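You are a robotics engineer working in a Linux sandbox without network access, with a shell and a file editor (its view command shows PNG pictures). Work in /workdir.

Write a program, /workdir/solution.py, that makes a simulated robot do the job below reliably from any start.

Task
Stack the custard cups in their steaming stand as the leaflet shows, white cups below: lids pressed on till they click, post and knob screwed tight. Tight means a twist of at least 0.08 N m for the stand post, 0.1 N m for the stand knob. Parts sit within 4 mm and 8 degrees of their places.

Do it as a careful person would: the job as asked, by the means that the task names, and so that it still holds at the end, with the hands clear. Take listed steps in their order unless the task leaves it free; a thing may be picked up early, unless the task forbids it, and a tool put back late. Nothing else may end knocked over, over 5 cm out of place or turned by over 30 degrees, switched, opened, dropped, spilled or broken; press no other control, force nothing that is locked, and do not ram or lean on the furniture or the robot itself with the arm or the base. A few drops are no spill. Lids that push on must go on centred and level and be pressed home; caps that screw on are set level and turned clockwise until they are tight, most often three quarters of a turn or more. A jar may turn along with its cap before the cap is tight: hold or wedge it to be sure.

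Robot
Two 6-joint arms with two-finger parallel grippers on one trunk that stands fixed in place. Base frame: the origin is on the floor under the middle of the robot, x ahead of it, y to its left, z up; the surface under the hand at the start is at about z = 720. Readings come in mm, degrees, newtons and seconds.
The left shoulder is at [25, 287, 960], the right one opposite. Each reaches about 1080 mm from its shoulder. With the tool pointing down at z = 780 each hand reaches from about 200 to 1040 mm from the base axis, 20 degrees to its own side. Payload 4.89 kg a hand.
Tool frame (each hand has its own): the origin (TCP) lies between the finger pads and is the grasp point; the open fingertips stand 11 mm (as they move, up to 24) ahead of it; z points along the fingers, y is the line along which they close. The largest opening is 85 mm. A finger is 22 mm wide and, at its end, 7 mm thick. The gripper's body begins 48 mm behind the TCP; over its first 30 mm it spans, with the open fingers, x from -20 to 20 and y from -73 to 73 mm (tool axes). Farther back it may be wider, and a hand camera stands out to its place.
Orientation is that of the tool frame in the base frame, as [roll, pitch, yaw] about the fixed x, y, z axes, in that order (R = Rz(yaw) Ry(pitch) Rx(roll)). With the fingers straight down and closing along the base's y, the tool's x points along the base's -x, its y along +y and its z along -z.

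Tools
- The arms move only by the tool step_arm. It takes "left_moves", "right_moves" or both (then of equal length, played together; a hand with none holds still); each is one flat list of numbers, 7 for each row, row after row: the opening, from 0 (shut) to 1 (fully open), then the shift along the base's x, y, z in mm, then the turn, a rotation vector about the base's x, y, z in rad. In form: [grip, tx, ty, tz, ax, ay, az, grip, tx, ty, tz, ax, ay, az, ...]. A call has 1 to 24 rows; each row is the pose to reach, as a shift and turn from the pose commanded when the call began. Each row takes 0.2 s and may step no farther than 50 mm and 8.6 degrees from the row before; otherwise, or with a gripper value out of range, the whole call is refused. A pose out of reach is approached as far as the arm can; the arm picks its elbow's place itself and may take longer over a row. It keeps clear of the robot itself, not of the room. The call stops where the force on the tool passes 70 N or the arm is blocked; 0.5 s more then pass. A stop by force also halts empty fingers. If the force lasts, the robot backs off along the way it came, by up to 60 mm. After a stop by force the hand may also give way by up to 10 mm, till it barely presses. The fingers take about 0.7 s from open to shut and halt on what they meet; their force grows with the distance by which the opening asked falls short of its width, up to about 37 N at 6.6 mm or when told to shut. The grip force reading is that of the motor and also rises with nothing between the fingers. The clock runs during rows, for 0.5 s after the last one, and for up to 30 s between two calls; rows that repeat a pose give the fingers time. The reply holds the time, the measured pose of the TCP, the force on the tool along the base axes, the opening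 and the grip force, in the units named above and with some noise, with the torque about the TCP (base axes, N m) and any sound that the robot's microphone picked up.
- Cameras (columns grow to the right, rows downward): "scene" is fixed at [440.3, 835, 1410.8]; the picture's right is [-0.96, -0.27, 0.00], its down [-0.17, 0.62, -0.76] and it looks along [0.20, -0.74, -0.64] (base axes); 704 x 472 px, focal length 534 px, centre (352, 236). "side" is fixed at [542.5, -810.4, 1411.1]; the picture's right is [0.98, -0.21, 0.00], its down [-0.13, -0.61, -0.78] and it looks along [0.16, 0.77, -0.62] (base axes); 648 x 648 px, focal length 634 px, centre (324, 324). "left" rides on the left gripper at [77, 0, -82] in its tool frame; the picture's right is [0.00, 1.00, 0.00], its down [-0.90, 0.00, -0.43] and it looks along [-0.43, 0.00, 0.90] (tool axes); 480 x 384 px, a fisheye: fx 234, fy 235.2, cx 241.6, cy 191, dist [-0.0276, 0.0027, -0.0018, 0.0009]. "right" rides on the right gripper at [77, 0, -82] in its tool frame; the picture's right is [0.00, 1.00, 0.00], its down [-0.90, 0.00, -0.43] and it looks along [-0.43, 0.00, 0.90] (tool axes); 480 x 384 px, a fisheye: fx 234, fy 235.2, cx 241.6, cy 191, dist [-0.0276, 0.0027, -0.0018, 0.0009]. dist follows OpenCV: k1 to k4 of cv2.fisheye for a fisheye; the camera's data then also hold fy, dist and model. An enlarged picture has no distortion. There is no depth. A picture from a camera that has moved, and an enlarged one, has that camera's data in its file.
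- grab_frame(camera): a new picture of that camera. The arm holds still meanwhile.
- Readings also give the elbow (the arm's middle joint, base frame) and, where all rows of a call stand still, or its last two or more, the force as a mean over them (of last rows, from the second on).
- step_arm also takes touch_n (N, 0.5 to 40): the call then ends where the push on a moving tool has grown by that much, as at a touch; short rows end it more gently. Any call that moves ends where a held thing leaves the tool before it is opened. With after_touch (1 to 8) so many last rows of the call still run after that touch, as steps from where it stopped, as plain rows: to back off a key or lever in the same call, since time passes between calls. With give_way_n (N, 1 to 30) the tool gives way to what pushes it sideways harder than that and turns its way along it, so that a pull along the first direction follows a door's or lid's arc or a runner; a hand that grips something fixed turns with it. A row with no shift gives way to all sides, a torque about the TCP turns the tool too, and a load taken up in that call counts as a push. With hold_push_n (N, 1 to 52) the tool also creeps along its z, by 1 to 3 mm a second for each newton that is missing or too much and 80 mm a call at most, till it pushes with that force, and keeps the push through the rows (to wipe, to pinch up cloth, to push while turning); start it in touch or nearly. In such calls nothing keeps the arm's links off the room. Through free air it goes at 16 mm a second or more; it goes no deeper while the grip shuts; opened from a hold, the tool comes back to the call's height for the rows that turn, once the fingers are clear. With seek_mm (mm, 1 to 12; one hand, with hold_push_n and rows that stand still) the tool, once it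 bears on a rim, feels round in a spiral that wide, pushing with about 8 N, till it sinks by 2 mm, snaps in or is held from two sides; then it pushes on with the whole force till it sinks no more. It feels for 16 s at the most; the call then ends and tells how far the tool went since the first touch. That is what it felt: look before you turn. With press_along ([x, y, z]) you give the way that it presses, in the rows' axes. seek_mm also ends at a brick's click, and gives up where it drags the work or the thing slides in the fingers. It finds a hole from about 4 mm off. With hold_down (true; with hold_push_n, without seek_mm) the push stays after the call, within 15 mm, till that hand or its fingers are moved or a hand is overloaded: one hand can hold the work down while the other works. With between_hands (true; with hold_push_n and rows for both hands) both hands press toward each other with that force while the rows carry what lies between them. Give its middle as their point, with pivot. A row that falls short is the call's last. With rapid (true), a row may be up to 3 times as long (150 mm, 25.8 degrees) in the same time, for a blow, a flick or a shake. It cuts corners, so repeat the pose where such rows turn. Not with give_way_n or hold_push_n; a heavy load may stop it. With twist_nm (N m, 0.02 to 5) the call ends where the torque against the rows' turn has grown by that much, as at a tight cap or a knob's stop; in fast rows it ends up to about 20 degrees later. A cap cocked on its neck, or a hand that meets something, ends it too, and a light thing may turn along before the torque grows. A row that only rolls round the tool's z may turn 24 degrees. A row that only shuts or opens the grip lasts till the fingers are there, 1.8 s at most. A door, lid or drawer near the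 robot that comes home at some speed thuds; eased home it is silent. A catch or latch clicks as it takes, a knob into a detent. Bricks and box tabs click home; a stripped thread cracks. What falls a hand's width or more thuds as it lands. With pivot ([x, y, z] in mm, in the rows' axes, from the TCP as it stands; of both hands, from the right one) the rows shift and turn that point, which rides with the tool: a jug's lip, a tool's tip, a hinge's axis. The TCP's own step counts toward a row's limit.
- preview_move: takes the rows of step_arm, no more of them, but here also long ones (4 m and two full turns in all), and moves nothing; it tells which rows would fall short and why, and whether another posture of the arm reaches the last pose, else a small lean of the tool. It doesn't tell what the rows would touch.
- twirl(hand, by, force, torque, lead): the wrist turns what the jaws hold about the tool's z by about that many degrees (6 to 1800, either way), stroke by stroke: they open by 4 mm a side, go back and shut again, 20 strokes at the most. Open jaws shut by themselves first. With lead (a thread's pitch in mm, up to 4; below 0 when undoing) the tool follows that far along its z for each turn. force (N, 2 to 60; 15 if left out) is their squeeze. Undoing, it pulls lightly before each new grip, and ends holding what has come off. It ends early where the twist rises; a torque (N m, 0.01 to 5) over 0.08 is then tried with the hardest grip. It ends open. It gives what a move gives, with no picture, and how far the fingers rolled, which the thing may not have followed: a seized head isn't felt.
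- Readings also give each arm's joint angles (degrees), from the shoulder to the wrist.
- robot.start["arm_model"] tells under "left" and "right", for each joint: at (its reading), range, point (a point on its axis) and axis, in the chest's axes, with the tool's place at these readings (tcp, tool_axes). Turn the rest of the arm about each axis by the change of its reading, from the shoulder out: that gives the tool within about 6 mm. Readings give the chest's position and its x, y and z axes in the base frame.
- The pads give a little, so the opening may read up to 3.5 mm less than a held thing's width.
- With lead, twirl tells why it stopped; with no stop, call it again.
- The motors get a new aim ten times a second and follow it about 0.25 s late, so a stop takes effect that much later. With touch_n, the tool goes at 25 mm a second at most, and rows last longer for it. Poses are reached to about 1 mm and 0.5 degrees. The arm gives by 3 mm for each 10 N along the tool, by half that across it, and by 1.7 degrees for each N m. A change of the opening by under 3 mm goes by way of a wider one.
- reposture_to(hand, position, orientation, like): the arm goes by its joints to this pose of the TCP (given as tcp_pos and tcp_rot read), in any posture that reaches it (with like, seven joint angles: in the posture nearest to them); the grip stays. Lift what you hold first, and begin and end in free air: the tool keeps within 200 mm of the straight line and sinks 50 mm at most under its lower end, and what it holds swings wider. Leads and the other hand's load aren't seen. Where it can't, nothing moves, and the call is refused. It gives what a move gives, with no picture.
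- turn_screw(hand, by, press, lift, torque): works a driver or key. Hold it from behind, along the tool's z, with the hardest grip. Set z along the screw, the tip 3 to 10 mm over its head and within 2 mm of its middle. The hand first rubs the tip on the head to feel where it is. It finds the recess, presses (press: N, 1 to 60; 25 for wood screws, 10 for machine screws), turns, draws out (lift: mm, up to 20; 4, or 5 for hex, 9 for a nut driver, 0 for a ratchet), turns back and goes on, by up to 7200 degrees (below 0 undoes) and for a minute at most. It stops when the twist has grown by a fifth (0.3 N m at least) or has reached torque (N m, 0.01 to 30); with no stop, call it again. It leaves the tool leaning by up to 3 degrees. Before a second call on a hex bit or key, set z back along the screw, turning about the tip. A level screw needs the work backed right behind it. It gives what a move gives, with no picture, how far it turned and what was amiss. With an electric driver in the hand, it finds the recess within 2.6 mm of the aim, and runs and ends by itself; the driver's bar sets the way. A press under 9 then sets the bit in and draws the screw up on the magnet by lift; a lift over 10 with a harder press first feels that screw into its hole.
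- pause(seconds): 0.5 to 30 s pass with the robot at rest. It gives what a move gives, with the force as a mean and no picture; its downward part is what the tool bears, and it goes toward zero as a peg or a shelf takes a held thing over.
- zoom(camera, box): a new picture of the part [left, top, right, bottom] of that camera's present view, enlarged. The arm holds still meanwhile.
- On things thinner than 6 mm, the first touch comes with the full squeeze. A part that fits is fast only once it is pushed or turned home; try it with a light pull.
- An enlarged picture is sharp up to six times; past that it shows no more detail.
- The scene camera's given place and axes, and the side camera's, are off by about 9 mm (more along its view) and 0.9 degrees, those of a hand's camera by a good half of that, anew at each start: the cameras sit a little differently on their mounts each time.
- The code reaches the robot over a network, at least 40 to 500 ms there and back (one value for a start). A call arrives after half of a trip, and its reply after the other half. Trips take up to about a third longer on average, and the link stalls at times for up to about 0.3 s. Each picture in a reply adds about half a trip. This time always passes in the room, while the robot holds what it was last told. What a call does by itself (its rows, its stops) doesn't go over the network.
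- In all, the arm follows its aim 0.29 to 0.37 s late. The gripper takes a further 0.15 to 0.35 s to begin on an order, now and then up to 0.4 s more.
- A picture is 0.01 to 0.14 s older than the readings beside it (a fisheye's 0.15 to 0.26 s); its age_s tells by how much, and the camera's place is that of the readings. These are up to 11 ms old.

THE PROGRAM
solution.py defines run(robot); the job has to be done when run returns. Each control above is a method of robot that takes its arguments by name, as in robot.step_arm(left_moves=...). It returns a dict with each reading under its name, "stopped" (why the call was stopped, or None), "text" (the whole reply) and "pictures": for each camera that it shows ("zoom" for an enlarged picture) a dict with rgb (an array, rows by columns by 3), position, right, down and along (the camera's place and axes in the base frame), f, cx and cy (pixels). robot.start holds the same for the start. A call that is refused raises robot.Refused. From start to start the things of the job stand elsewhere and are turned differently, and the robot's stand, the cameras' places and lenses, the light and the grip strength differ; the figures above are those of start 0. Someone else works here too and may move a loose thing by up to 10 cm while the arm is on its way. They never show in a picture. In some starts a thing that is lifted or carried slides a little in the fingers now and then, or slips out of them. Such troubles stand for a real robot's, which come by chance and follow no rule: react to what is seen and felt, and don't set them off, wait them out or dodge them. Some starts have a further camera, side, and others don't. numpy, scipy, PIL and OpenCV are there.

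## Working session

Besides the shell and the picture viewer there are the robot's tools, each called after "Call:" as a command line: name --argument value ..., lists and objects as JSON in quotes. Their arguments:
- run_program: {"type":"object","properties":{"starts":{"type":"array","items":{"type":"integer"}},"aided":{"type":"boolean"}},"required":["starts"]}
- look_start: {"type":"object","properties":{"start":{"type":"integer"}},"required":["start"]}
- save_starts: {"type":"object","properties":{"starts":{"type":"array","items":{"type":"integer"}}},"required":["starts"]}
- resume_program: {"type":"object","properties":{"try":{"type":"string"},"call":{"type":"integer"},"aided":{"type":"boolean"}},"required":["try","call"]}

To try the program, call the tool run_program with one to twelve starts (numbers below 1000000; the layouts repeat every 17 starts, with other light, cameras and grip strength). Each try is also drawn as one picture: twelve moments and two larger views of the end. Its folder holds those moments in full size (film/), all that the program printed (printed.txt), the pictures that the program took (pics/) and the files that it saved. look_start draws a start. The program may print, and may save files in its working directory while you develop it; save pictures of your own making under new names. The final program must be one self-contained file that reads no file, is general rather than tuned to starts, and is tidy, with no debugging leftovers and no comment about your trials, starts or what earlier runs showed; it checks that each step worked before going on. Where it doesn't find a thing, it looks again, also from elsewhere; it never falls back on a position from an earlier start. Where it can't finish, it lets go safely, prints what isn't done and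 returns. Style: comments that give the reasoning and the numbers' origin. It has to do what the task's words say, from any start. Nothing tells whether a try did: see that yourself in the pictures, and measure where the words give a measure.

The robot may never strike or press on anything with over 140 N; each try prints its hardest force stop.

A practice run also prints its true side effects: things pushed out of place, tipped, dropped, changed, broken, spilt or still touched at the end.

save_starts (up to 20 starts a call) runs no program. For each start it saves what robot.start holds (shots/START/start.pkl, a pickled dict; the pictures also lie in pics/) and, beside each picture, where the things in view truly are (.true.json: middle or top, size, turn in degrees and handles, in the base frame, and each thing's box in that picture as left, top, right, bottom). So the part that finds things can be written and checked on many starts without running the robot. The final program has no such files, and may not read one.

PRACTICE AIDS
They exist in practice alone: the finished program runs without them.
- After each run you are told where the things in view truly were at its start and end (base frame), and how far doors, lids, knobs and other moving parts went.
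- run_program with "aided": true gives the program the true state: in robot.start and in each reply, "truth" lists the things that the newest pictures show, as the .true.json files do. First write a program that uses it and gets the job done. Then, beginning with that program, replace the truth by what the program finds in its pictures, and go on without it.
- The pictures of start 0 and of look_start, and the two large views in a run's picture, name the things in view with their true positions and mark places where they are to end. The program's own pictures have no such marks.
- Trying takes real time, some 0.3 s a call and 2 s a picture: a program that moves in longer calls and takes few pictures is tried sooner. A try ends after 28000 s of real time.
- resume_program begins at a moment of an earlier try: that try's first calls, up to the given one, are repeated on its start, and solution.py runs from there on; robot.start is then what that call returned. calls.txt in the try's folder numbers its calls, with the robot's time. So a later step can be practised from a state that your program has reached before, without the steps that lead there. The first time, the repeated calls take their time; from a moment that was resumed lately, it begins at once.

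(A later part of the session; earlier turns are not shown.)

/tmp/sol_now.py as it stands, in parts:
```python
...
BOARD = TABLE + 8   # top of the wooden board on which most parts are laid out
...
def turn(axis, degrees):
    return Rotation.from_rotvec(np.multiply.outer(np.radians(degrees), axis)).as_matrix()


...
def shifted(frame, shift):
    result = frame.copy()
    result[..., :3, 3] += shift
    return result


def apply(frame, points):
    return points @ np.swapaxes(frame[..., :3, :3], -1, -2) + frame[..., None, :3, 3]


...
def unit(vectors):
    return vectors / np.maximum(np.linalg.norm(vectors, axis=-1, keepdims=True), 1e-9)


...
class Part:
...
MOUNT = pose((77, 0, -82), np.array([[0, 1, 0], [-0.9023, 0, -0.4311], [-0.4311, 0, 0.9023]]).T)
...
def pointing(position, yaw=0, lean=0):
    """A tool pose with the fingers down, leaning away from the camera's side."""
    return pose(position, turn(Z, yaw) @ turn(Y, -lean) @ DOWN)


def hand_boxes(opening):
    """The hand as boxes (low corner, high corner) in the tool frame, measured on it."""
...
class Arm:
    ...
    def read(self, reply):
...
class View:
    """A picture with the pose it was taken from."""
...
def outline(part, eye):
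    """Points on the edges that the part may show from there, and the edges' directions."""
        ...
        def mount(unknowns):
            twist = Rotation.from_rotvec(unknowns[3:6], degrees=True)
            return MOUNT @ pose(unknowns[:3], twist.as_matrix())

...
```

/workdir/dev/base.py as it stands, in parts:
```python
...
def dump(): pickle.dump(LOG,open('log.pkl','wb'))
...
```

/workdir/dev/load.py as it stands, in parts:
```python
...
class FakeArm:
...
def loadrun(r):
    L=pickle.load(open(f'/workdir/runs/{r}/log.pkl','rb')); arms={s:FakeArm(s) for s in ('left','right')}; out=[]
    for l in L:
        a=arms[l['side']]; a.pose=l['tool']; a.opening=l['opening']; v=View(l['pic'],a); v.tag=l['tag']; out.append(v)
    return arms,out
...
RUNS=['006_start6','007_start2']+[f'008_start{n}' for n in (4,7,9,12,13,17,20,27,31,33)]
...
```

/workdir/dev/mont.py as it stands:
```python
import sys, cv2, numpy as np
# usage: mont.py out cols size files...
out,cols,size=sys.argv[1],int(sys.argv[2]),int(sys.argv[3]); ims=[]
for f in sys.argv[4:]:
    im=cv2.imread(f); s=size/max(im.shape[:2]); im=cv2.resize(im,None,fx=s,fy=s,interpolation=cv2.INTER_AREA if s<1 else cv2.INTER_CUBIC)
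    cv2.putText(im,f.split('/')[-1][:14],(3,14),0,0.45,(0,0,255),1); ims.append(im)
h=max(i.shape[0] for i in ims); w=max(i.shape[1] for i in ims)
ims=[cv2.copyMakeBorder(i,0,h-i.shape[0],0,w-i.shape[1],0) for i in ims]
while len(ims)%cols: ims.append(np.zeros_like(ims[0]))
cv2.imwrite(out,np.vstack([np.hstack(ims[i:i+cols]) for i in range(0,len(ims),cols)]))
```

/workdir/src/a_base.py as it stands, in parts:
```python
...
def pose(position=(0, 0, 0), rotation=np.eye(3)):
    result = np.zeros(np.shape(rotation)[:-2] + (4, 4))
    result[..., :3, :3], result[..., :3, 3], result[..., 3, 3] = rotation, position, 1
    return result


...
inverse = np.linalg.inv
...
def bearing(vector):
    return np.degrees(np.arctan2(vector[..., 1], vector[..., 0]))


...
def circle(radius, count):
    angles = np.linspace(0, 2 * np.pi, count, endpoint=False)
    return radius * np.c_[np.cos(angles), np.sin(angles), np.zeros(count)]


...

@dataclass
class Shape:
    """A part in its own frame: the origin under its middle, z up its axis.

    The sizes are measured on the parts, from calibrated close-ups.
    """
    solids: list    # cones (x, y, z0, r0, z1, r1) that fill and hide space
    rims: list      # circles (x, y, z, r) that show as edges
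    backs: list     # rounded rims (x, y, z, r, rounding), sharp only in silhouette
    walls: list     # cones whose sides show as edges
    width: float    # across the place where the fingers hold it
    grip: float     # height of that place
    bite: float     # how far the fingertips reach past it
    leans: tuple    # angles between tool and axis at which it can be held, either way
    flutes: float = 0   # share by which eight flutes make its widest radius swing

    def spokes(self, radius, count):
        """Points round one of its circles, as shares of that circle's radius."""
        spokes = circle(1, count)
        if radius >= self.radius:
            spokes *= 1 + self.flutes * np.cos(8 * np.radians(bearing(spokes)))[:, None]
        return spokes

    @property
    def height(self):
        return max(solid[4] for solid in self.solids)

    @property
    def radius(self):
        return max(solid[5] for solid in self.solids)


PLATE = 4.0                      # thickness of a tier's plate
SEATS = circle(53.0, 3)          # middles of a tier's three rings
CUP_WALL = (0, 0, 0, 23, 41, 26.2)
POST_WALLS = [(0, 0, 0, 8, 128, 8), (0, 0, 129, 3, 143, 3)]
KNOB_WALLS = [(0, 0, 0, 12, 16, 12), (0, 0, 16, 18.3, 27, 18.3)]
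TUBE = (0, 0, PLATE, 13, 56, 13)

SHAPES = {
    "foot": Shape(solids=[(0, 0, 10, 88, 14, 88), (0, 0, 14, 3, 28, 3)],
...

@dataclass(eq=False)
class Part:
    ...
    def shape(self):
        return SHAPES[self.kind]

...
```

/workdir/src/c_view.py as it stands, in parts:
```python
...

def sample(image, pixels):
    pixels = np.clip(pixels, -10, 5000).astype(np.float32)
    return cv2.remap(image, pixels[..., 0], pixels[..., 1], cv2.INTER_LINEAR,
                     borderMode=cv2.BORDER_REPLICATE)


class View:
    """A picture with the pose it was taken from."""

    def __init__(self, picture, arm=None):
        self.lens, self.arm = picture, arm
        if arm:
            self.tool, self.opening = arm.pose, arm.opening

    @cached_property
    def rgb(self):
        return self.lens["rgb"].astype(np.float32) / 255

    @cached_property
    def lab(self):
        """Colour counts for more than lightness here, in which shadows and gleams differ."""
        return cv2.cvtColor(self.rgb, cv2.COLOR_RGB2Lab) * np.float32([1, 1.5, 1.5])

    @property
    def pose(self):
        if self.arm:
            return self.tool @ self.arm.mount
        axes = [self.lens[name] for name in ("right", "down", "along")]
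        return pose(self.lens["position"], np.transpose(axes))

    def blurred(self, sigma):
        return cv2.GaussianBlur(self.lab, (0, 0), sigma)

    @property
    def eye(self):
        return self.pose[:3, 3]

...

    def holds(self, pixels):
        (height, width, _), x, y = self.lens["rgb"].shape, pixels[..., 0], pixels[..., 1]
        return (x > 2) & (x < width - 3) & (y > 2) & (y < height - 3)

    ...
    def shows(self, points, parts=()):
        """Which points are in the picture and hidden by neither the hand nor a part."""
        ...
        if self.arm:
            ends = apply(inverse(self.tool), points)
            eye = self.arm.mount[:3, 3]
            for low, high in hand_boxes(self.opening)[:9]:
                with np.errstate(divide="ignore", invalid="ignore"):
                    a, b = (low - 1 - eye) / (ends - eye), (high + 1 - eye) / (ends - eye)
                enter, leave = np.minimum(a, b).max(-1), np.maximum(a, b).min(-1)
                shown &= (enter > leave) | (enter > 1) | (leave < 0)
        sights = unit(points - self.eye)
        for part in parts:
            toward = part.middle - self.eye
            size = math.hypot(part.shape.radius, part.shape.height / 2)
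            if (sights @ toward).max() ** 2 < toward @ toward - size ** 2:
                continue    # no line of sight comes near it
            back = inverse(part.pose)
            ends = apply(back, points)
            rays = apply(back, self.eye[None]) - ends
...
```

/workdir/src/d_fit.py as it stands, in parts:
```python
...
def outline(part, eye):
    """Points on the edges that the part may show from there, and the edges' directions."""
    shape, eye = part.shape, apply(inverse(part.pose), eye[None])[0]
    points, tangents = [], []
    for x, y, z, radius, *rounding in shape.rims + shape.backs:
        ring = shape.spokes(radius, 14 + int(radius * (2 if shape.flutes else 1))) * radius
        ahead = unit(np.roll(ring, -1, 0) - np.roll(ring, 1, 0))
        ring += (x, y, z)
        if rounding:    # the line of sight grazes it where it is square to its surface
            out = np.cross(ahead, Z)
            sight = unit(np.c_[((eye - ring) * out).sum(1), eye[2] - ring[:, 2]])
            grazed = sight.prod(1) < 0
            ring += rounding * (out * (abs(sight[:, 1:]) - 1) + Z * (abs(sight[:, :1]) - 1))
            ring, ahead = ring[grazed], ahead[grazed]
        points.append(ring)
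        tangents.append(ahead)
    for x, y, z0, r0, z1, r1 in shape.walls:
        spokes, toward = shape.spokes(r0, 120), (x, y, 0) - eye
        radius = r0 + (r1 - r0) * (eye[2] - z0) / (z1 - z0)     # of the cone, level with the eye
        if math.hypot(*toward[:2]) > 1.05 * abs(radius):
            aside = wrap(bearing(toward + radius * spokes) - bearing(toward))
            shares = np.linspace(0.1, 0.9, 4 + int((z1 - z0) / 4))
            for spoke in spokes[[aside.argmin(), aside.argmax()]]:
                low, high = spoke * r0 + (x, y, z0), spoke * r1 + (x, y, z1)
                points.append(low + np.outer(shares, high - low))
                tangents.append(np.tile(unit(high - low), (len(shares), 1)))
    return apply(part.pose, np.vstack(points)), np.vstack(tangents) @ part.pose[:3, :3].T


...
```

```bash
cd /workdir; for r in 37 38; do cat runs/012_start$r/printed.txt; n=$(grep -n "> free_hand" runs/012_start$r/trace.txt | sed -n 2p | cut -d: -f1); sed -n "$((n-14)),$((n+60))p" runs/012_start$r/trace.txt | grep -v "g85\|< chart" | sed 's/{.stopped in row.*//; s/ F \[.*\] o / o /' | cut -c1-1000 | head -34; done
```

```text
setback at 4: the white cup is not where it was seen
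setback at 8: no yellow lid was found
setback at 8: no yellow lid was found
setback at 8: no yellow lid was found
stacked 8 cpu 134
 101  300.5 > check left white cup@[907.8 148.4 747.8]t0.2y82.7q0.39 [907.6 148.8 748.1]
 102  300.5       fit 1 1 white cup@[907.2 147.3 747.9]t1.5y172.8q0.38 d [-0.3 -1.5 -0.2]
 102  300.5 > stack_next
 102  300.5 > take [white cup@[734.  229.2 729.3]t1.8y-0.0q0.37,white cup@[742.6  82.7 728.2]t7.2y0.4q0.33] [896.1  57.8 748.1] 34
 102  300.5 > close_in white cup@[742.6  82.7 728.2]t7.2y0.4q0.33 plan(left,0,340,4.9)
 103  306.1     step_arm l 12r g68  [763.9 147.6 858. ] o 68.3 0.1  
 104  309.2     step_arm l 12r g68  [737.6  86.5 857.8] o 68.3 0.0  
 105  309.2       fit 1 1 white cup@[737.6  85.  727.6]t0.0y0.0q0.39 d [-0.1 -0.   0.2]
 105  309.2 < close_in False
 105  309.2 > close_in white cup@[737.6  85.  727.6]t0.0y0.0q0.39 plan(left,0,340,4.9)
 106  313.3     step_arm l 3r g68  [737.3  85.1 854.9] o 68.3 0.0  
 107  313.3       fit 1 1 white cup@[737.1  85.3 727.7]t0.3y0.0q0.38 d [-0.1  0.   0.1]
 108  315.5     step_arm l 5r g68  [737.1  85.9 804.3] o 68.3 0.0  
 109  315.5       fit 1 1 cup@[738.7  86.6 728.8]t1.6y0.0q0.04 d [1.6 1.4 1.1]
 109  315.5 > free_hand
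 110  317.4     step_arm l 3r g78  [737.2  85.9 804.2] o 78.4 0.0  
 111  319.3     step_arm l 5r g78  [737.3  84.6 863.5] o 78.4 0.0  
 111  319.3 > survey
 140  388.6 < survey [pierced foot@[875.6 107.5 728. ]t0.0y-0.9q0.31,post@[875.6 107.5 744.1]t0.0y-0.9q0.31,tier@[875.5 106.6 744.1]t0.0y172.8q0.28,white cup@[907.2 147.3 748.1]t0.0y0.0q0.38,tier@[874.2 -84.4 726.1]t0.2y-25.4q0.33,cover@[698.4 437.8 726.8]t1.4y-0.0q0.36,yellow lid@[611.9  76.6 726.6]t1.0y-0.0q0.46,teal lid@[ 645.  -146.1  727.8]t2.0y0.0q0.46,teal lid@[657.6 -20.1 727.8]t1.9y-0.0q0.44,yellow lid@[649.4 266.3 729.1]t4.8y0.0q0.43,teal lid@[ 709.7 -281.3  727.2]t1.7y0.0q0.43,white cup@[733.9 229.5 727.9]t0.9y0.0q0.38,brown cup@[735.2 -16.4 727.4]t1.6y0.0q0.37,white cup@[736.2 147.8 731.1]t9.9y0.7q0.37,brown cup@[ 850.8 -406.9  726.7]t3.7y-0.0q0.36,brown cup@[ 820.8 -247.2  727.9]t3.8y-0.0q0.34,knob@[ 834.5 -339.8  726.1]t3.4y-1.7q0.27]
 140  388.6 > chart
 140  388.6 > stack_next
 140  388.6 > take [white cup@[734.4 228.9 728.1]t0.9y0.0q0.36,white cup@[734.3 151.2 731. ]t4.2y0.2q0.35] [896.1  57.8 748.1] 34
 140  388.6 > close_in white cup@[734.3 151.2 731. ]t4.2y0.2q0.35 plan(left,0,320,5.4)
 142  405.6     step_arm l 21r g68  [731.9 153.8 859.3] o 68.2 0.0  
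 143  405.6       fit 1 1 white cup@[732.8 153.6 727.4]t0.2y-0.2q0.38 d [-0.4  0.1  0.7]
 144  407.8     step_arm l 5r g68  [733.8 152.9 806.2] o 68.2 0.1  
 145  407.8       fit 1 1 cup@[732.6 153.8 727.7]t0.1y-0.2q0.39 d [-0.2  0.2  0.3]
 145  407.8       fit 1 2 white cup@[732.7 153.7 727.6]t0.1y-0.2q0.38 d [-0.1  0.1  0.2]
 145  407.8       fit 1 2 white cup@[732.6 153.8 728. ]t0.0y-0.2q0.38 d [-0.1  0.1  0. ]
 146  410.5     step_arm l 3r g68 {'touch_n': 4} [733.3 154.1 773. ] o 68.2 0.0  
 146  410.5 < close_in True
 146  410.5 > grip left white cup@[732.6 153.8 728. ]t0.0y-0.2q0.38
 147  413.1     step_arm l 4r g44  [733.2 154.  773.2] o 52.4 38.3  
 148  414.8     step_arm l 5r g44  [733.9 154.7 802.8] o 52.4 38.7  
setback at 4: the white cup slipped out of the fingers
setback at 4: the white cup is not where it was seen
setback at 5: no white cup was found
setback at 5: the white cup is not where it was seen
setback at 5: no white cup was found
stacked 5 cpu 139
 120  357.0 > close_in white cup@[790.3 213.  727.1]t0.1y0.1q0.38 plan(left,5,350,7.2)
 121  361.5     step_arm l 6r g68  [788.7 213.5 854.4] o 67.9 0.0  
 122  361.5       fit 1 1 white cup@[790.  213.1 727.2]t0.2y0.1q0.38 d [-0.1  0.   0.1]
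 123  364.0     step_arm l 5r g68  [789.8 213.7 804.3] o 67.9 0.1  
 124  364.0       fit 1 1 cup@[790.1 212.9 727.1]t0.1y0.1q0.37 d [ 0.2 -0.2 -0.1]
 124  364.0       fit 1 2 white cup@[790.1 213.  727.2]t0.1y0.1q0.37 d [ 0.1 -0.1  0. ]
 124  364.0       fit 1 2 white cup@[789.6 213.  728. ]t0.0y0.1q0.32 d [-0.4  0.   0. ]
 125  366.9     step_arm l 3r g68 {'touch_n': 4} [789.4 214.3 773.1] o 67.9 0.0  
 125  366.9 < close_in True
 125  366.9 > grip left white cup@[789.6 213.  728. ]t0.0y0.1q0.32
 126  369.6     step_arm l 4r g44  [789.5 214.1 773.3] o 51.1 33.9  
 127  371.4     step_arm l 5r g44  [789.2 213.  803.3] o 51.1 34.0  
 127  371.4 < take left
 128  374.4     step_arm l 12r g44  [787.  212.7 957.9] o 44.6 0.0 stopped in row 9 (left hand): the held thing left the tool 
 128  374.4 > free_hand
 129  376.2     step_arm l 3r g55  [787.2 212.8 957.9] o 54.5 0.0  
 130  378.0     step_arm l 5r g55  [ 787.7  211.8 1018.1] o 54.5 0.1  
 130  378.0 > survey
 139  395.4 < survey [pierced foot@[890.4 140.9 727.8]t0.1y0.3q0.29,post@[890.3 140.9 743.9]t0.0y0.3q0.29,tier@[891.2 141.  743.9]t0.0y172.3q0.28,white cup@[923.2 184.4 747.9]t0.0y0.0q0.37,tier@[939.9 -71.6 730.1]t2.0y-62.2q0.35,cover@[760.7 475.  728. ]t0.6y-0.0q0.39,yellow lid@[674.1 221.6 725.6]t2.5y0.0q0.48,yellow lid@[915.9 489.3 730.8]t13.6y-0.4q0.46,yellow lid@[678.  127.6 724.7]t1.6y-0.0q0.44,teal lid@[ 808.9 -104.1  728.6]t8.8y0.1q0.43,teal lid@[680.5   9.1 725.6]t5.1y0.1q0.41,teal lid@[ 868.7 -327.1  729. ]t13.5y0.5q0.41,white cup@[730.8 133.5 724.3]t10.6y-0.5q0.40,brown cup@[1041.5 -273.5  731.6]t14.2y0.7q0.38,white cup@[700.  299.1 728.1]t1.7y-0.0q0.38,brown cup@[780.   16.2 727.1]t6.4y0.1q0.35,brown cup@[785.   88.6 725.9]t4.2y0.2q0.31,knob@[ 711.6 -206.5  724.3]t7.5y-0.6q0.36]
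 139  395.4 > chart
 139  395.4 > stack_next
 139  395.4 > take [white cup@[731.5 127.9 730.5]t13.4y-1.0q0.30,white cup@[700.6 299.2 727.4]t0.6y-0.0q0.38] [911.3  92.  747.9] 34
 139  395.4 > close_in white cup@[731.5 127.9 730.5]t13.4y-1.0q0.30 plan(left,5,350,7.2)
 141  421.8     step_arm l 21r g68  [737.9 158.9 859.9] o 68.5 0.1  
 142  421.8       fit 1 1 white cup@[741.3 124.2 727.4]t20.9y-0.7q0.17 d [0.6 0.2 0.9]
 142  421.8 > free_hand
 143  424.2     step_arm l 3r g78  [737.8 158.9 859.9] o 79.1 0.0  
 144  426.0     step_arm l 5r g78  [738.5 158.5 919.7] o 79.1 0.1  
 144  426.0 > survey
 173  497.2 < survey [pierced foot@[890.4 140.9 728. ]t0.0y0.0q0.29,post@[890.3 140.9 743.9]t0.0y0.3q0.29,tier@[891.2 141.  743.9]t0.0y172.3q0.28,white cup@[923.2 184.4 747.9]t0.0y0.0q0.37,tier@[940.4 -71.7 729.4]t1.8y-62.3q0.35,cover@[760.2 475.2 728.5]t0.7y-0.0q0.39,yellow lid@[673.7 222.  726. ]t1.6y0.0q0.48,yellow lid@[915.5 489.4 731.3]t13.6y-0.2q0.46,yellow lid@[677.8 127.7 725. ]t3.4y0.0q0.44,teal lid@[ 809.  -104.5  728.7]t8.4y0.1q0.43,teal lid@[680.7   9.6 725. ]t4.6y0.1q0.41,teal lid@[ 868.7 -327.5  728.7]t13.6y0.7q0.41,brown cup@[731.  133.4 724.7]t10.8y-0.5q0.40,brown cup@[1041.5 -273.8  731.3]t14.1y0.7q0.38,white cup@[699.6 299.8 728.3]t1.5y0.0q0.38,brown cup@[780.8  16.3 726.5]t6.9y0.1q0.35,knob@[ 712.6 -205.7  725.2]t5.3y1.0q0.36]
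 173  497.2 > chart
 173  497.2 > stack_next
 173  497.2 > take [white cup@[700.  299.4 727.4]t1.1y-0.0q0.33] [911.3  92.  747.9] 34
 173  497.2 > close_in white cup@[700.  299.4 727.4]t1.1y-0.0q0.33 plan(left,5,0,7.1)
```

```bash
cd /workdir; r=runs/012_start38; python - <<'E'
exec(open('/workdir/dev/load.py').read())
def zooms(r):
    d=f'/workdir/runs/{r}'; calls=[l.split() for l in open(d+'/calls.txt') if l[0].isdigit()]
    z=[int(c[0]) for c in calls if c[-1]=='zoom']; pics=sorted(glob.glob(d+'/pics/*_zoom.png'),key=lambda f:int(f.split('/')[-1].split('_')[0])); return dict(zip(z,pics))
a=zooms('012_start38'); b=zooms('012_start37')
print([n for n in a if 130<n<146],[n for n in b if 111<n<141])
os.system('python dev/mont.py /tmp/m.png 3 530 '+' '.join([a[n] for n in a if 130<n<143][:5]+[b[n] for n in b if 111<n<122][:4]))
E
```

```text
[132, 134, 137, 139, 142] [113, 115, 118, 120, 122, 124, 126, 129, 131, 133, 135, 138, 140]
```

View /tmp/m.png

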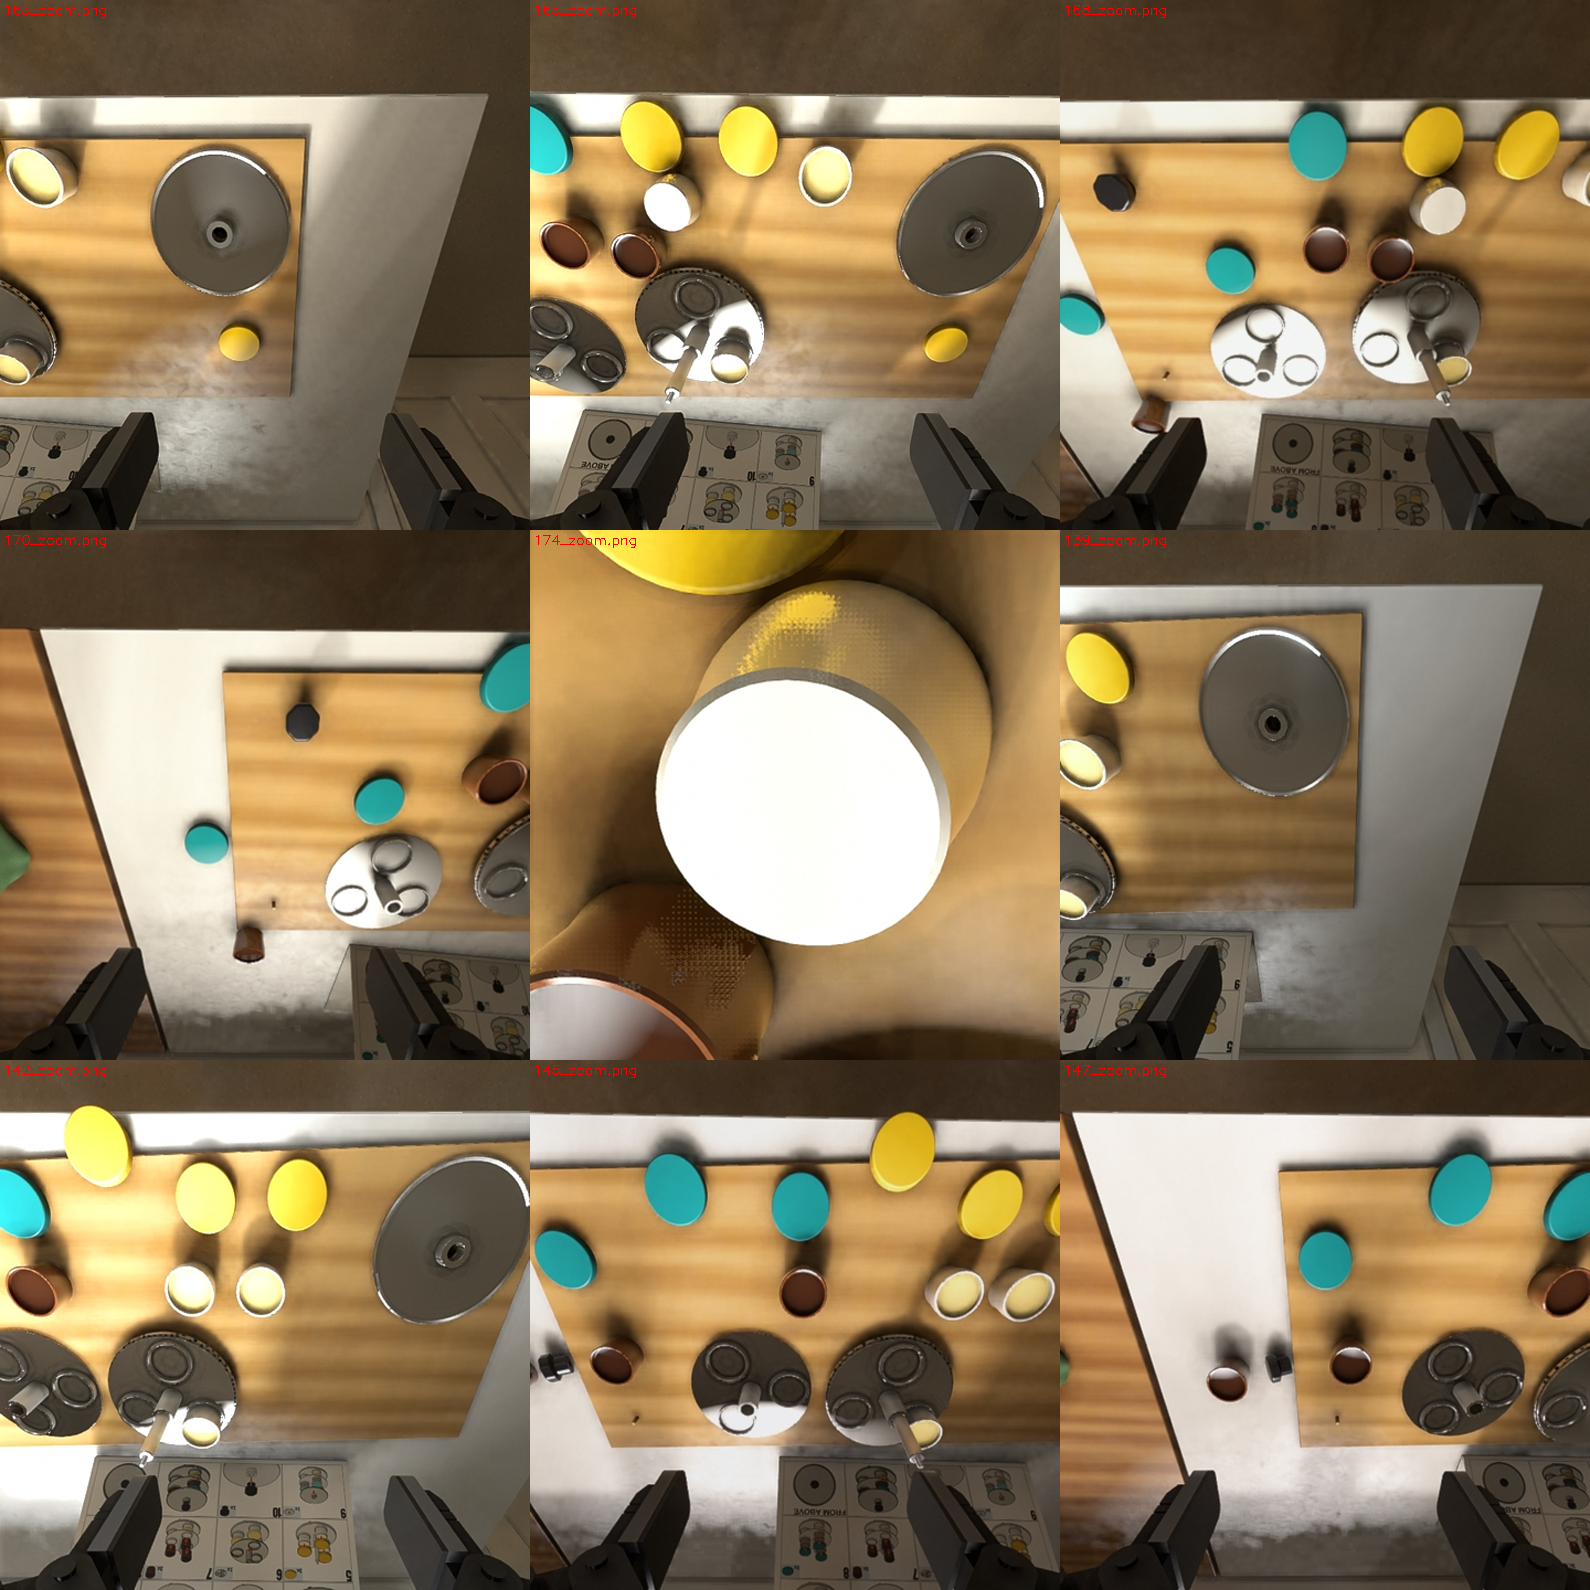

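```bash
cd /workdir; for r in runs/0{09,10,11,12}_*; do grep -H -B4 "left the tool" $r/trace.txt | grep -v "fit \|< take" | sed 's/{.stopped in row.*//; s/ F \[.*\] o / o /; s/runs.//; s/.trace.txt//' | cut -c1-170; done; grep -h -A1 "> sight_load" runs/012*/trace.txt | grep fit | awk '{l=$0; sub(/.* d \[/,"",l); gsub(/\]/,"",l); split(l,a," "); if (a[1]^2+a[2]^2+a[3]^2>6) print}' | cut -c1-140
```

```text
009_start1-  49  122.4 > grip right post@[ 868.3 -229.5  728. ]t0.0y-0.0q0.37
009_start1-  50  124.6     step_arm r 4r g8  [ 864.9 -231.4  850. ] o 16.0 23.4  {"right joints allow a turn about the tool's z of": [170.0, -180.0]}
009_start1-  51  126.4     step_arm r 5r g8  [ 864.4 -230.   879.6] o 16.0 22.9  {"right joints allow a turn about the tool's z of": [170.0, -180.0]}
009_start1:  52  130.0     step_arm r 13r g8  [788.4 -73.8 924.5] o 7.3 0.0 stopped in row 13 (right hand): the held thing left the tool; the commanded pose is now the me
--
009_start1-    arm.go(*self.table.route(arm, goal), stride=30 if arm.load else 45, **options)
009_start1-    ~~~~~~^^^^^^^^^^^^^^^^^^^^^^^^^^^^^^^^^^^^^^^^^^^^^^^^^^^^^^^^^^^^^^^^^^^^^^^^
009_start1-  File "solution.py", line 361, in go
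009_start1-    raise Setback(f"the {self.side} arm was stopped: {stopped}")
009_start1:<run_path>.Setback: the right arm was stopped: stopped in row 13 (right hand): the held thing left the tool; the commanded pose is now the measured one
012_start38- 125  366.9 > grip left white cup@[789.6 213.  728. ]t0.0y0.1q0.32
012_start38- 126  369.6     step_arm l 4r g44  [789.5 214.1 773.3] o 51.1 33.9  
012_start38- 127  371.4     step_arm l 5r g44  [789.2 213.  803.3] o 51.1 34.0  
012_start38: 128  374.4     step_arm l 12r g44  [787.  212.7 957.9] o 44.6 0.0 stopped in row 9 (left hand): the held thing left the tool 
012_start45- 357  811.9 > grip right knob@[992.8 -79.5 717.8]t3.4y6.3q0.19
012_start45- 358  813.9     step_arm r 4r g29  [987.6 -84.3 756.5] o 35.6 17.1  
012_start45- 359  815.6     step_arm r 5r g29  [986.9 -84.8 786.4] o 35.6 17.6  
012_start45: 360  820.6     step_arm r 13r g29  [ 952.   -47.2 1000.2] o 28.4 0.1 stopped in row 13 (right hand): the held thing left the tool {'heard': 'thud', 'stopped 
012_start47- 372  913.6 > grip left cover@[621.5 413.5 728. ]t0.0y0.0q0.34
012_start47- 373  915.9     step_arm l 4r g22  [621.2 413.7 755.8] o 29.9 41.9  
012_start47- 374  917.8     step_arm l 5r g22  [621.2 413.9 786.5] o 29.9 41.8  
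012_start47: 375  921.0     step_arm l 21r g22  [620.2 414.4 906.2] o 22.0 0.0 stopped in row 7 (left hand): the held thing left the tool 
012_start49- 247  632.6     step_arm l 3r g68 {'touch_n': 4} [ 666.2 -281.   774.3] o 68.0 0.1  
012_start49- 247  632.6 < close_in True
012_start49- 247  632.6 > grip left brown cup@[ 668.1 -283.   728. ]t0.0y0.0q0.36
012_start49- 248  634.8     step_arm l 4r g44  [ 666.  -281.   774.5] o 51.8 28.4  
012_start49: 249  637.1     step_arm l 5r g44  [ 666.8 -281.   803.6] o 44.4 0.1 stopped in row 5 (left hand): the held thing left the tool 
 438  990.3       fit 1 1 knob@[619.6  -7.9 807.5]t96.2y173.1q0.26 d [-0.7  1.8  2.4]
  64  158.3       fit 1 1 post@[886.2 142.1 802.8]t0.5y30.1q0.38 d [-2.2 -0.5  2.6]
  81  208.6       fit 1 1 post@[529.1 188.5 807.3]t1.1y29.6q0.39 d [ 0.9 -0.1  5.5]
 255  601.5       fit 1 1 brown cup@[933.5 121.8 856.1]t0.2y52.8q0.28 d [ 1.5  2.6 -1.2]
 271  629.6       fit 1 1 brown cup@[863.6 177.6 854.9]t0.9y33.0q0.30 d [ 2.4  1.3 -1.1]
 408  937.4       fit 1 1 knob@[826.4  39.5 935.4]t7.8y12.9q0.27 d [-2.6  0.1  3.2]
 416 1034.0       fit 1 1 cover@[896.4 207.4 926.6]t0.3y-60.8q0.40 d [ 2.7 -0.2 -5.2]
 340  775.9       fit 1 1 cover@[779.9 241.7 927.4]t0.5y-45.3q0.45 d [ 2.8 -0.3 -4. ]
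 118  365.6       fit 1 1 white cup@[848.7  -7.2 800.6]t3.8y42.1q0.41 d [ 1.   2.4 -1. ]
 197  528.6       fit 1 1 yellow lid@[775.5 144.  830.3]t3.2y39.6q0.43 d [-0.8 -0.2 -4. ]grep: runs/010_start1/trace.txt: No such file or directory
```

```bash
cd /workdir; cp -r src /tmp/src_v1; python - <<'E'
p='src/a_base.py'; s=open(p).read()
a=s.index('@dataclass\nclass Shape'); b=s.index('@dataclass(eq=False)')
s=s[:a]+'''@dataclass
class Grasp:
    """A way to hold a part."""
    width: float    # of the part between the pads
    height: float   # of that place on the part
    bite: float     # how far the fingertips reach past it
    lean: float     # angle between the tool and the part's axis


def grasps(width, height, bite, leans):
    """Grasps of one place, leaning toward and away from the camera's side."""
    return [Grasp(width, height, bite, lean)
            for lean in sorted({*leans, *(-lean for lean in leans)}, key=abs)]


@dataclass
class Shape:
    """A part in its own frame: the origin under its middle, z up its axis.

    The sizes are measured on the parts, from calibrated close-ups.
    """
    solids: list        # cones (x, y, z0, r0, z1, r1) that fill and hide space
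    rims: list          # circles (x, y, z, r) that show as edges
    grasps: list        # the usual one first; those that lean over 60 degrees turn it over
    walls: tuple = ()   # cones whose sides show as edges
    backs: tuple = ()   # rounded rims (x, y, z, r, rounding), sharp only in silhouette
    flutes: float = 0   # share by which eight flutes make its widest radius swing

    @property
    def height(self):
        return max(solid[4] for solid in self.solids)

    @property
    def radius(self):
        return max(solid[5] for solid in self.solids)

    def spokes(self, radius, count):
        """Points round one of its circles, as shares of that circle's radius."""
        spokes = circle(1, count)
        if radius >= self.radius:
            spokes *= 1 + self.flutes * np.cos(8 * np.radians(bearing(spokes)))[:, None]
        return spokes


PLATE = 4.0                 # thickness of a tier's plate
SEATS = circle(53.0, 3)     # middles of a tier's three rings
ROD, SPIGOT = (0, 0, 0, 8, 128, 8), (0, 0, 129, 3, 143, 3)
TUBE = (0, 0, PLATE, 13, 56, 13)
BOWL = (0, 0, 0, 23, 41, 26.2)
NECK = (0, 0, 0, 12, 18, 12)

SHAPES = {
    "foot": Shape(solids=[(0, 0, 10, 88, 14, 88), (0, 0, 14, 3, 28, 3)],
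                  rims=[(0, 0, 14, 88)], walls=((0, 0, 17, 3, 28, 3),),
                  grasps=grasps(6, 24, 5, (0, 10, 20))),
    "post": Shape(solids=[ROD, SPIGOT], walls=(ROD, SPIGOT),
                  rims=[(0, 0, 0, 8), (0, 0, 128.2, 7.9), (0, 0, 143, 1.9)],
                  grasps=grasps(16, 108, 14, (0, 10, 20, 30, 40, 50)) + grasps(16, 70, 6, (90,))),
    "tier": Shape(solids=[(0, 0, 0, 85, 3.5, 85), TUBE], walls=(TUBE,),
                  rims=[(0, 0, 3.5, 85), (0, 0, 56, 12.9), (0, 0, 56, 8.7)]
                  + [(x, y, 11.6, r) for x, y, _ in SEATS for r in (24.6, 27.5)],
                  grasps=grasps(26, 44, 11, (0, 15, 30, 35, 40))),
    "cup": Shape(solids=[BOWL], walls=(BOWL,),
                 rims=[(0, 0, 0, 23), (0, 0, 41.5, 26.2), (0, 0, 42, 23.6)],
                 grasps=grasps(52, 35, 11, (0, 5, 10, 20, 30, 45)) + grasps(50, 21, 8, (90, 135))),
    "lid": Shape(solids=[(0, 0, 0, 30, 10.4, 30)],
                 rims=[(0, 0, 0, 30)], backs=((0, 0, 11.3, 29.6, 0),),
                 grasps=grasps(60, 6, 4, (0, 5, 10, 15, 20))),
    "cover": Shape(solids=[(0, 0, 0, 82.5, 2.7, 82.5), (0, 0, 3, 14.9, 18, 14.9)],
                   rims=[(0, 0, 3.2, 78), (0, 0, 5.2, 81), (0, 0, 2.7, 83),
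                         (0, 0, 18, 14.9), (0, 0, 18, 8.7)],
                   grasps=grasps(30, 12, 6, (0, 10, 20, 30))),
    "knob": Shape(solids=[NECK, (0, 0, 18, 17.5, 28.8, 17.5)], flutes=0.025,
                  rims=[(0, 0, 0, 12), (0, 0, 18, 17.95)], backs=((0, 0, 29.8, 17.95, 2.4),),
                  walls=(NECK, (0, 0, 18, 17.95, 27.4, 17.95)),
                  grasps=grasps(36, 24, 8, (0, 10, 20, 30, 45, 90)) + grasps(24, 6, 8, (135,))),
}


'''+s[b:]
open(p,'w').write(s)
p='src/d_fit.py'; s=open(p).read()
s=s.replace("in shape.rims + shape.backs:","in (*shape.rims, *shape.backs):")
open(p,'w').write(s)
E
cat >> dev/load.py <<'E'
def zooms(r):
    d=f'/workdir/runs/{r}'; calls=[l.split() for l in open(d+'/calls.txt') if l[0].isdigit()]
    z=[int(c[0]) for c in calls if c[-1]=='zoom']; pics=sorted(glob.glob(d+'/pics/*_zoom.png'),key=lambda f:int(f.split('/')[-1].split('_')[0])); return dict(zip(z,pics))
def surveys(r):
    """list of (views, result line) for each survey in a traced run; cameras uncalibrated (nominal mount)"""
    Zs=zooms(r); out=[]; side={}; start=None; arms={s:FakeArm(s) for s in 'lr'}
    for l in open(f'/workdir/runs/{r}/trace.txt'):
        w=l.split()
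        if len(w)<4 or not w[0].isdigit(): continue
        if w[2]=='step_arm': side[int(w[0])+1]=w[3]
        if w[2:4]==['>','survey']: start=int(w[0])
        if w[2:4]==['<','survey']:
            vs=[]
            for n in Zs:
                if start<n<=int(w[0]):
                    j=json.load(open(Zs[n][:-4]+'.json')); j['rgb']=cv2.imread(Zs[n])[:,:,::-1].copy()
                    a=arms[side[n]]; a.pose=View(j).pose@inverse(MOUNT); a.opening=85; v=View(j,a); v.n=n; vs.append(v)
            out.append((vs,l))
    return out
E
cat runs/012_start38/pics/163_zoom.json | head -c 700; echo; cat dev/t_find.py; python - <<'E'
exec(open('/workdir/dev/load.py').read())
for r in ['011_start1','011_start5','011_start17']+[os.path.basename(x) for x in sorted(glob.glob('runs/012*'))]:
    print(r,[len(v) for v,l in surveys(r)])
print(surveys('012_start38')[0][0][0].lens['rgb'].shape, surveys('012_start38')[0][0][0].tool)
E
```

```text
{"position": [660.9, 529.4, 1129.4], "right": [0.0036, 1.0, -0.0007], "down": [0.8148, -0.0025, 0.5798], "along": [0.5798, -0.0026, -0.8148], "f": 295.5, "cx": 238.8, "cy": 326.4, "age_s": 0.228}
exec(open('/workdir/dev/load.py').read())
NM={'stand foot':'foot','cup tier':'tier','vanilla custard cup':'cup','chocolate custard cup':'cup','drip cover':'cover','stand post':'post','cup lid':'lid'}
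for r in RUNS[int(sys.argv[1])::2]:
    arms,V=loadrun(r); V=[v for v in V if v.tag=='survey'][:4]; n=int(r.split('start')[1]); t0=time.time()
    F=find_parts(V,[]); T=truth(n); err=[]
    for t in T:
        err.append(min([math.dist(p.middle,t['centre']) for p in F if p.kind==NM[t['name']]],default=99))
    print(r,len(F),'worst',round(max(err),1),'minq',round(min(p.quality for p in F),2),[(p.middle.round(),round(p.quality,2)) for p in F if p.kind=='knob'],round(time.time()-t0))
    pickle.dump([(p.kind,p.pose,p.finish) for p in F],open(f'/tmp/f_{r}.pkl','wb'))
011_start1 [4, 4, 4, 4]
011_start5 [4, 4, 4, 4]
011_start17 [4, 4, 4, 4]
012_start34 [4, 4, 4, 4, 4]
012_start37 [4, 13, 13, 13]
012_start38 [4, 4, 13, 4, 13]
012_start40 [4, 4, 4]
012_start41 [4, 4, 4, 4]
012_start42 [4, 4]
012_start44 [4, 4, 4, 4, 4]
012_start45 [4, 4, 4]
012_start47 [4, 4, 4, 4, 4]
012_start49 [4, 4, 4, 4]
(480, 480, 3) [[  -0.99   -0.      0.17  786.95]
 [  -0.      1.     -0.   -247.2 ]
 [  -0.17   -0.     -0.99 1055.53]
 [   0.      0.      0.      1.  ]]
```

```bash
cd /workdir; python - <<'E'
p='dev/load.py'; s=open(p).read()
s=s.replace("if w[2]=='step_arm': side[int(w[0])+1]=w[3]","if w[2]=='step_arm': side[int(w[0])+1]=w[3]; pos[int(w[0])+1]=[float(x) for x in l.split('[')[1].split(']')[0].split()]")
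s=s.replace("side={}; start=None","side={}; pos={}; start=None").replace("a.pose=View(j).pose@inverse(MOUNT)","a.pose=pointing(pos[n],lean=10)")
open(p,'w').write(s)
E
cat > src/e_find.py <<'E'


# ------------------------------------------------------------- finding parts

CELL = 3.0      # mm per cell of the table maps
CELLS = np.stack(np.meshgrid(np.arange(170, 1170, CELL), np.arange(-700, 836, CELL)), -1)
BLOCK = 28      # within this many cells a part shows much the same outline
KIT = {"tier": ["", ""], "foot": ["pierced"], "cover": [""], "lid": ["yellow", "teal"] * 3,
       "cup": ["white", "brown"] * 3, "post": [""], "knob": [""]}


def rests(kind, tumbled):
    """The ways in which a part is laid out or, after a tumble, may have come to rest."""
    if kind == "tier":
        return list(turn(Z, np.arange(0, 120, 20)))
    # The knob is top-heavy, and may have toppled by itself.
    if kind == "knob" or tumbled and kind in ("cup", "post"):
        headings = np.arange(0, 360, 6 if kind == "post" else 30)
        return [np.eye(3), turn(Y, 180), *turn(Z, headings) @ turn(Y, 86)]
    return [np.eye(3)]


def resting(kind, spot, rotation, ground=BOARD):
    """A part that is turned this way and rests with its middle over the spot."""
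    part = Part(kind, pose(rotation=rotation))
    part.pose = shifted(part.pose, (*(spot[:2] - part.middle[:2]), ground - part.bottom))
    return part


def matches(view, part, shifts):
    """How well the part's outline lies along the picture's edges after each of these shifts."""
    points, tangents = outline(part, view.eye)
    shown = view.unhidden(points, [part])
    points, tangents = points[shown], tangents[shown]
    pixels = view.pixels(points)
    along = np.radians(bearing(view.pixels(points + 0.1 * tangents) - pixels))
    edges = sample(view.edges, view.pixels(points + shifts[:, None]), cv2.BORDER_CONSTANT)
    return -np.einsum("spc,pc->s", edges, np.c_[np.cos(2 * along), np.sin(2 * along)]) / len(points)


def likeness(view, kind, turns):
    """For each cell, the best match of a part resting there; NaN where it is not in view."""
    result = np.full(CELLS.shape[:2], np.nan)
    for row, column in product(*(range(0, size, BLOCK) for size in result.shape)):
        block = np.s_[row:row + BLOCK, column:column + BLOCK]
        spots = CELLS[block].reshape(-1, 2)
        middle = spots.mean(0)
        shifts = np.c_[spots - middle, np.zeros(len(spots))]
        shown = view.shows(resting(kind, middle, turns[0]).middle + shifts, border=15)
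        if shown.any():
            best = np.max([matches(view, resting(kind, middle, rotation), shifts)
                           for rotation in turns], axis=0)
            result[block] = np.where(shown, best, np.nan).reshape(result[block].shape)
    return result


def likely_spots(views, kind, turns):
    """Places on the table that look like this kind of part, the best first."""
    maps = np.array([likeness(view, kind, turns) for view in views])
    # The views disagree by a cell or two; a place that several show counts for more.
    total = maximum_filter(np.nan_to_num(maps), (1, 3, 3)).sum(0)
    score = cv2.GaussianBlur(total / (0.3 + np.isfinite(maps).sum(0)), (0, 0), 0.8)
    peaks = (score == maximum_filter(score, 13)) & (score > 0.03)
    likely_spots.scores = -np.sort(-score[peaks])
    return CELLS[peaks][np.argsort(-score[peaks])]
E
python - <<'E'
p='/workdir/src/c_view.py'; s=open(p).read()
s=s.replace('''def sample(image, pixels):
    pixels = np.clip(pixels, -10, 5000).astype(np.float32)
    return cv2.remap(image, pixels[..., 0], pixels[..., 1], cv2.INTER_LINEAR,
                     borderMode=cv2.BORDER_REPLICATE)''','''def sample(image, pixels, beyond=cv2.BORDER_REPLICATE):
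    pixels = np.clip(pixels, -10, 5000).astype(np.float32)
    return cv2.remap(image, pixels, None, cv2.INTER_LINEAR, borderMode=beyond)''')
s=s.replace('''    @property
    def pose(self):''','''    @cached_property
    def edges(self):
        """Cosine and sine of twice each edge's normal, with a strength of up to 1.

        They are blurred by about a third of a degree, which forgives a rough guess.
        """
        size = self.lens["f"] / 300
        image = self.blurred(max(0.7, 0.6 * size))
        across, down = (cv2.Sobel(image, -1, *order, scale=size / 8) for order in ((1, 0), (0, 1)))
        doubled = np.dstack([(across ** 2 - down ** 2).sum(2), 2 * (across * down).sum(2)])
        doubled /= np.linalg.norm(doubled, axis=2, keepdims=True) + EK
        return cv2.GaussianBlur(doubled, (0, 0), EB * size)

    @property
    def pose(self):''')
a=s.index('    def holds(self'); b=s.index('        sights = unit(points')
s=s[:a]+'''    def shows(self, points, parts=(), border=2):
        """Which points are in the picture and hidden by neither the hand nor a part."""
        pixels, size = self.pixels(points), self.lens["rgb"].shape[1::-1]
        shown = ((pixels > border) & (pixels < np.subtract(size, border + 1))).all(1)
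        if self.arm:
            ends = apply(inverse(self.tool), points)
            eye = self.arm.mount[:3, 3]
            for low, high in hand_boxes(self.opening)[:9]:
                with np.errstate(divide="ignore", invalid="ignore"):
                    a, b = (low - 1 - eye) / (ends - eye), (high + 1 - eye) / (ends - eye)
                enter, leave = np.minimum(a, b).max(-1), np.maximum(a, b).min(-1)
                shown &= (enter > leave) | (enter > 1) | (leave < 0)
        return shown & self.unhidden(points, parts)

    def unhidden(self, points, parts):
        shown = np.ones(len(points), bool)
'''+s[b:]
s+="\nEK,EB=6,1.3\n"
open(p,'w').write(s)
E
cat > dev/mk_sets.py <<'E'
exec(open('/workdir/dev/load.py').read())
import re
NM={'stand foot':'foot','cup tier':'tier','vanilla custard cup':'white cup','chocolate custard cup':'brown cup','drip cover':'cover','stand post':'post','cup lid':'lid'}
S=[]
def pack(vs): return [(v.lens,v.arm.side[0],v.tool,v.opening) for v in vs]
for r in RUNS:
    arms,V=loadrun(r); V=[v for v in V if v.tag=='survey'][:4]
    F=[Part(*f) for f in pickle.load(open(f'/tmp/f_{r}.pkl','rb'))]; S.append((r,pack(V),[(p.kind,p.middle,p.finish) for p in F]))
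for r in ['011_start1','011_start5','011_start17']+[os.path.basename(x) for x in sorted(glob.glob('runs/01[2-9]*')) if os.path.exists(x+'/trace.txt')]:
    vs,l=surveys(r)[0]
    F=[(m[1],np.array([float(x) for x in m[2].split()])+(0,0,SHAPES[m[1]].height/2),m[0].strip()) for m in re.findall(r'(\w+ |)(\w+)@\[([^\]]*)\]',l)]
    S.append((r,pack(vs[:4]),F))
pickle.dump(S,open('/workdir/dev/sets.pkl','wb')); print([(s[0],len(s[2])) for s in S])
E
cat >> dev/load.py <<'E'
def sets():
    for r,vs,F in pickle.load(open('/workdir/dev/sets.pkl','rb')):
        arms={s:FakeArm(s) for s in 'lr'}; V=[]
        for lens,side,tool,op in vs:
            a=arms[side]; a.pose=tool; a.opening=op; V.append(View(lens,a))
        yield r,V,F
E
python dev/mk_sets.py; cat > dev/t_spots.py <<'E'
exec(open('/workdir/dev/load.py').read())
exec(sys.argv[3] if len(sys.argv)>3 else '')
kinds=sys.argv[2].split(',')
for r,V,F in list(sets())[int(sys.argv[1])::2]:
    out=r[4:]; t0=time.time(); known=[]
    for kind in KIT:
        T=[f for f in F if f[0]==kind]
        if kind in kinds:
            sp=likely_spots(V,kind,rests(kind,False)); sc=likely_spots.scores
            foot=[f for f in F if f[0]=='foot'][0]
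            ok=np.array([all(math.dist(s,f[1][:2])>SHAPES[f[0]].radius+SHAPES[kind].radius-10 for f in known) and not (s[0]>foot[1][0]+95 and abs(s[1]-foot[1][1])<270) for s in sp]); sp=sp[ok]; sc=sc[ok]
            d=np.array([[math.dist(s,f[1][:2]) for s in sp] for f in T]); idx=d.argmin(1); hit=d.min(1)<12
            false=[i for i in range(len(sp)) if d[:,i].min()>12]
            out+=f' | {kind} {idx.max() if hit.all() else "MISS"} {sc[idx].min():.2f}/{sc[false[0]] if false else 0:.2f}'
        known+=T
    print(out,round(time.time()-t0),flush=True)
E
(python dev/t_spots.py 0 tier,foot,cover,lid,cup,post,knob > /tmp/a.txt & python dev/t_spots.py 1 tier,foot,cover,lid,cup,post,knob > /tmp/b.txt; wait; cat /tmp/a.txt /tmp/b.txt)
```

```text
[('006_start6', 18), ('007_start2', 18), ('008_start4', 18), ('008_start7', 18), ('008_start9', 18), ('008_start12', 18), ('008_start13', 18), ('008_start17', 18), ('008_start20', 18), ('008_start27', 18), ('008_start31', 18), ('008_start33', 18), ('011_start1', 18), ('011_start5', 18), ('011_start17', 18), ('012_start34', 18), ('012_start37', 18), ('012_start38', 18), ('012_start40', 18), ('012_start41', 18), ('012_start42', 18), ('012_start44', 18), ('012_start45', 18), ('012_start47', 18), ('012_start49', 18)]
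Still running in the background as job /tmp/bash_jobs.1000/2fa083ee5740 (pid 4307).
```

```bash
cat /tmp/a.txt /tmp/b.txt
```

```text
start6 | tier 1 0.57/0.26 | foot 0 0.41/0.37 | cover 0 0.42/0.29 | lid 6 0.59/0.74 | cup 5 0.48/0.27 | post 0 0.36/0.25 | knob 2 0.49/0.56 246
start4 | tier 1 0.47/0.46 | foot 0 0.41/0.38 | cover 0 0.58/0.28 | lid 6 0.66/0.74 | cup 5 0.38/0.27 | post 5 0.29/0.43 | knob 0 0.60/0.50 183
start9 | tier 1 0.55/0.34 | foot 1 0.33/0.35 | cover 0 0.44/0.27 | lid 5 0.62/0.51 | cup 5 0.42/0.27 | post 2 0.41/0.51 | knob 0 0.58/0.33 168
start13 | tier 1 0.54/0.40 | foot 1 0.37/0.41 | cover 0 0.46/0.24 | lid 5 0.59/0.53 | cup 5 0.39/0.28 | post 0 0.38/0.28 | knob 1 0.41/0.46 206
start20 | tier 1 0.52/0.26 | foot MISS 0.31/0.39 | cover 0 0.54/0.28 | lid 5 0.54/0.50 | cup 5 0.44/0.42 | post 0 0.35/0.34 | knob 0 0.54/0.38 191
start2 | tier 1 0.48/0.27 | foot 0 0.43/0.30 | cover 0 0.42/0.27 | lid 5 0.64/0.51 | cup 5 0.48/0.25 | post 0 0.40/0.35 | knob 0 0.53/0.46 206
start7 | tier 1 0.58/0.25 | foot 0 0.38/0.29 | cover 0 0.46/0.24 | lid 5 0.64/0.47 | cup 5 0.53/0.20 | post 0 0.43/0.31 | knob 0 0.43/0.38 183
start12 | tier 1 0.46/0.35 | foot 1 0.31/0.39 | cover 0 0.39/0.27 | lid 5 0.63/0.44 | cup 5 0.53/0.31 | post 2 0.35/0.48 | knob 2 0.37/0.41 194
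start17 | tier 1 0.59/0.31 | foot 1 0.33/0.37 | cover 0 0.60/0.27 | lid 5 0.67/0.48 | cup 5 0.34/0.32 | post 0 0.38/0.28 | knob MISS 0.47/0.47 207
start27 | tier 1 0.59/0.33 | foot 0 0.45/0.43 | cover 0 0.64/0.28 | lid 5 0.63/0.46 | cup 5 0.37/0.26 | post 0 0.36/0.31 | knob 4 0.41/0.50 173
```

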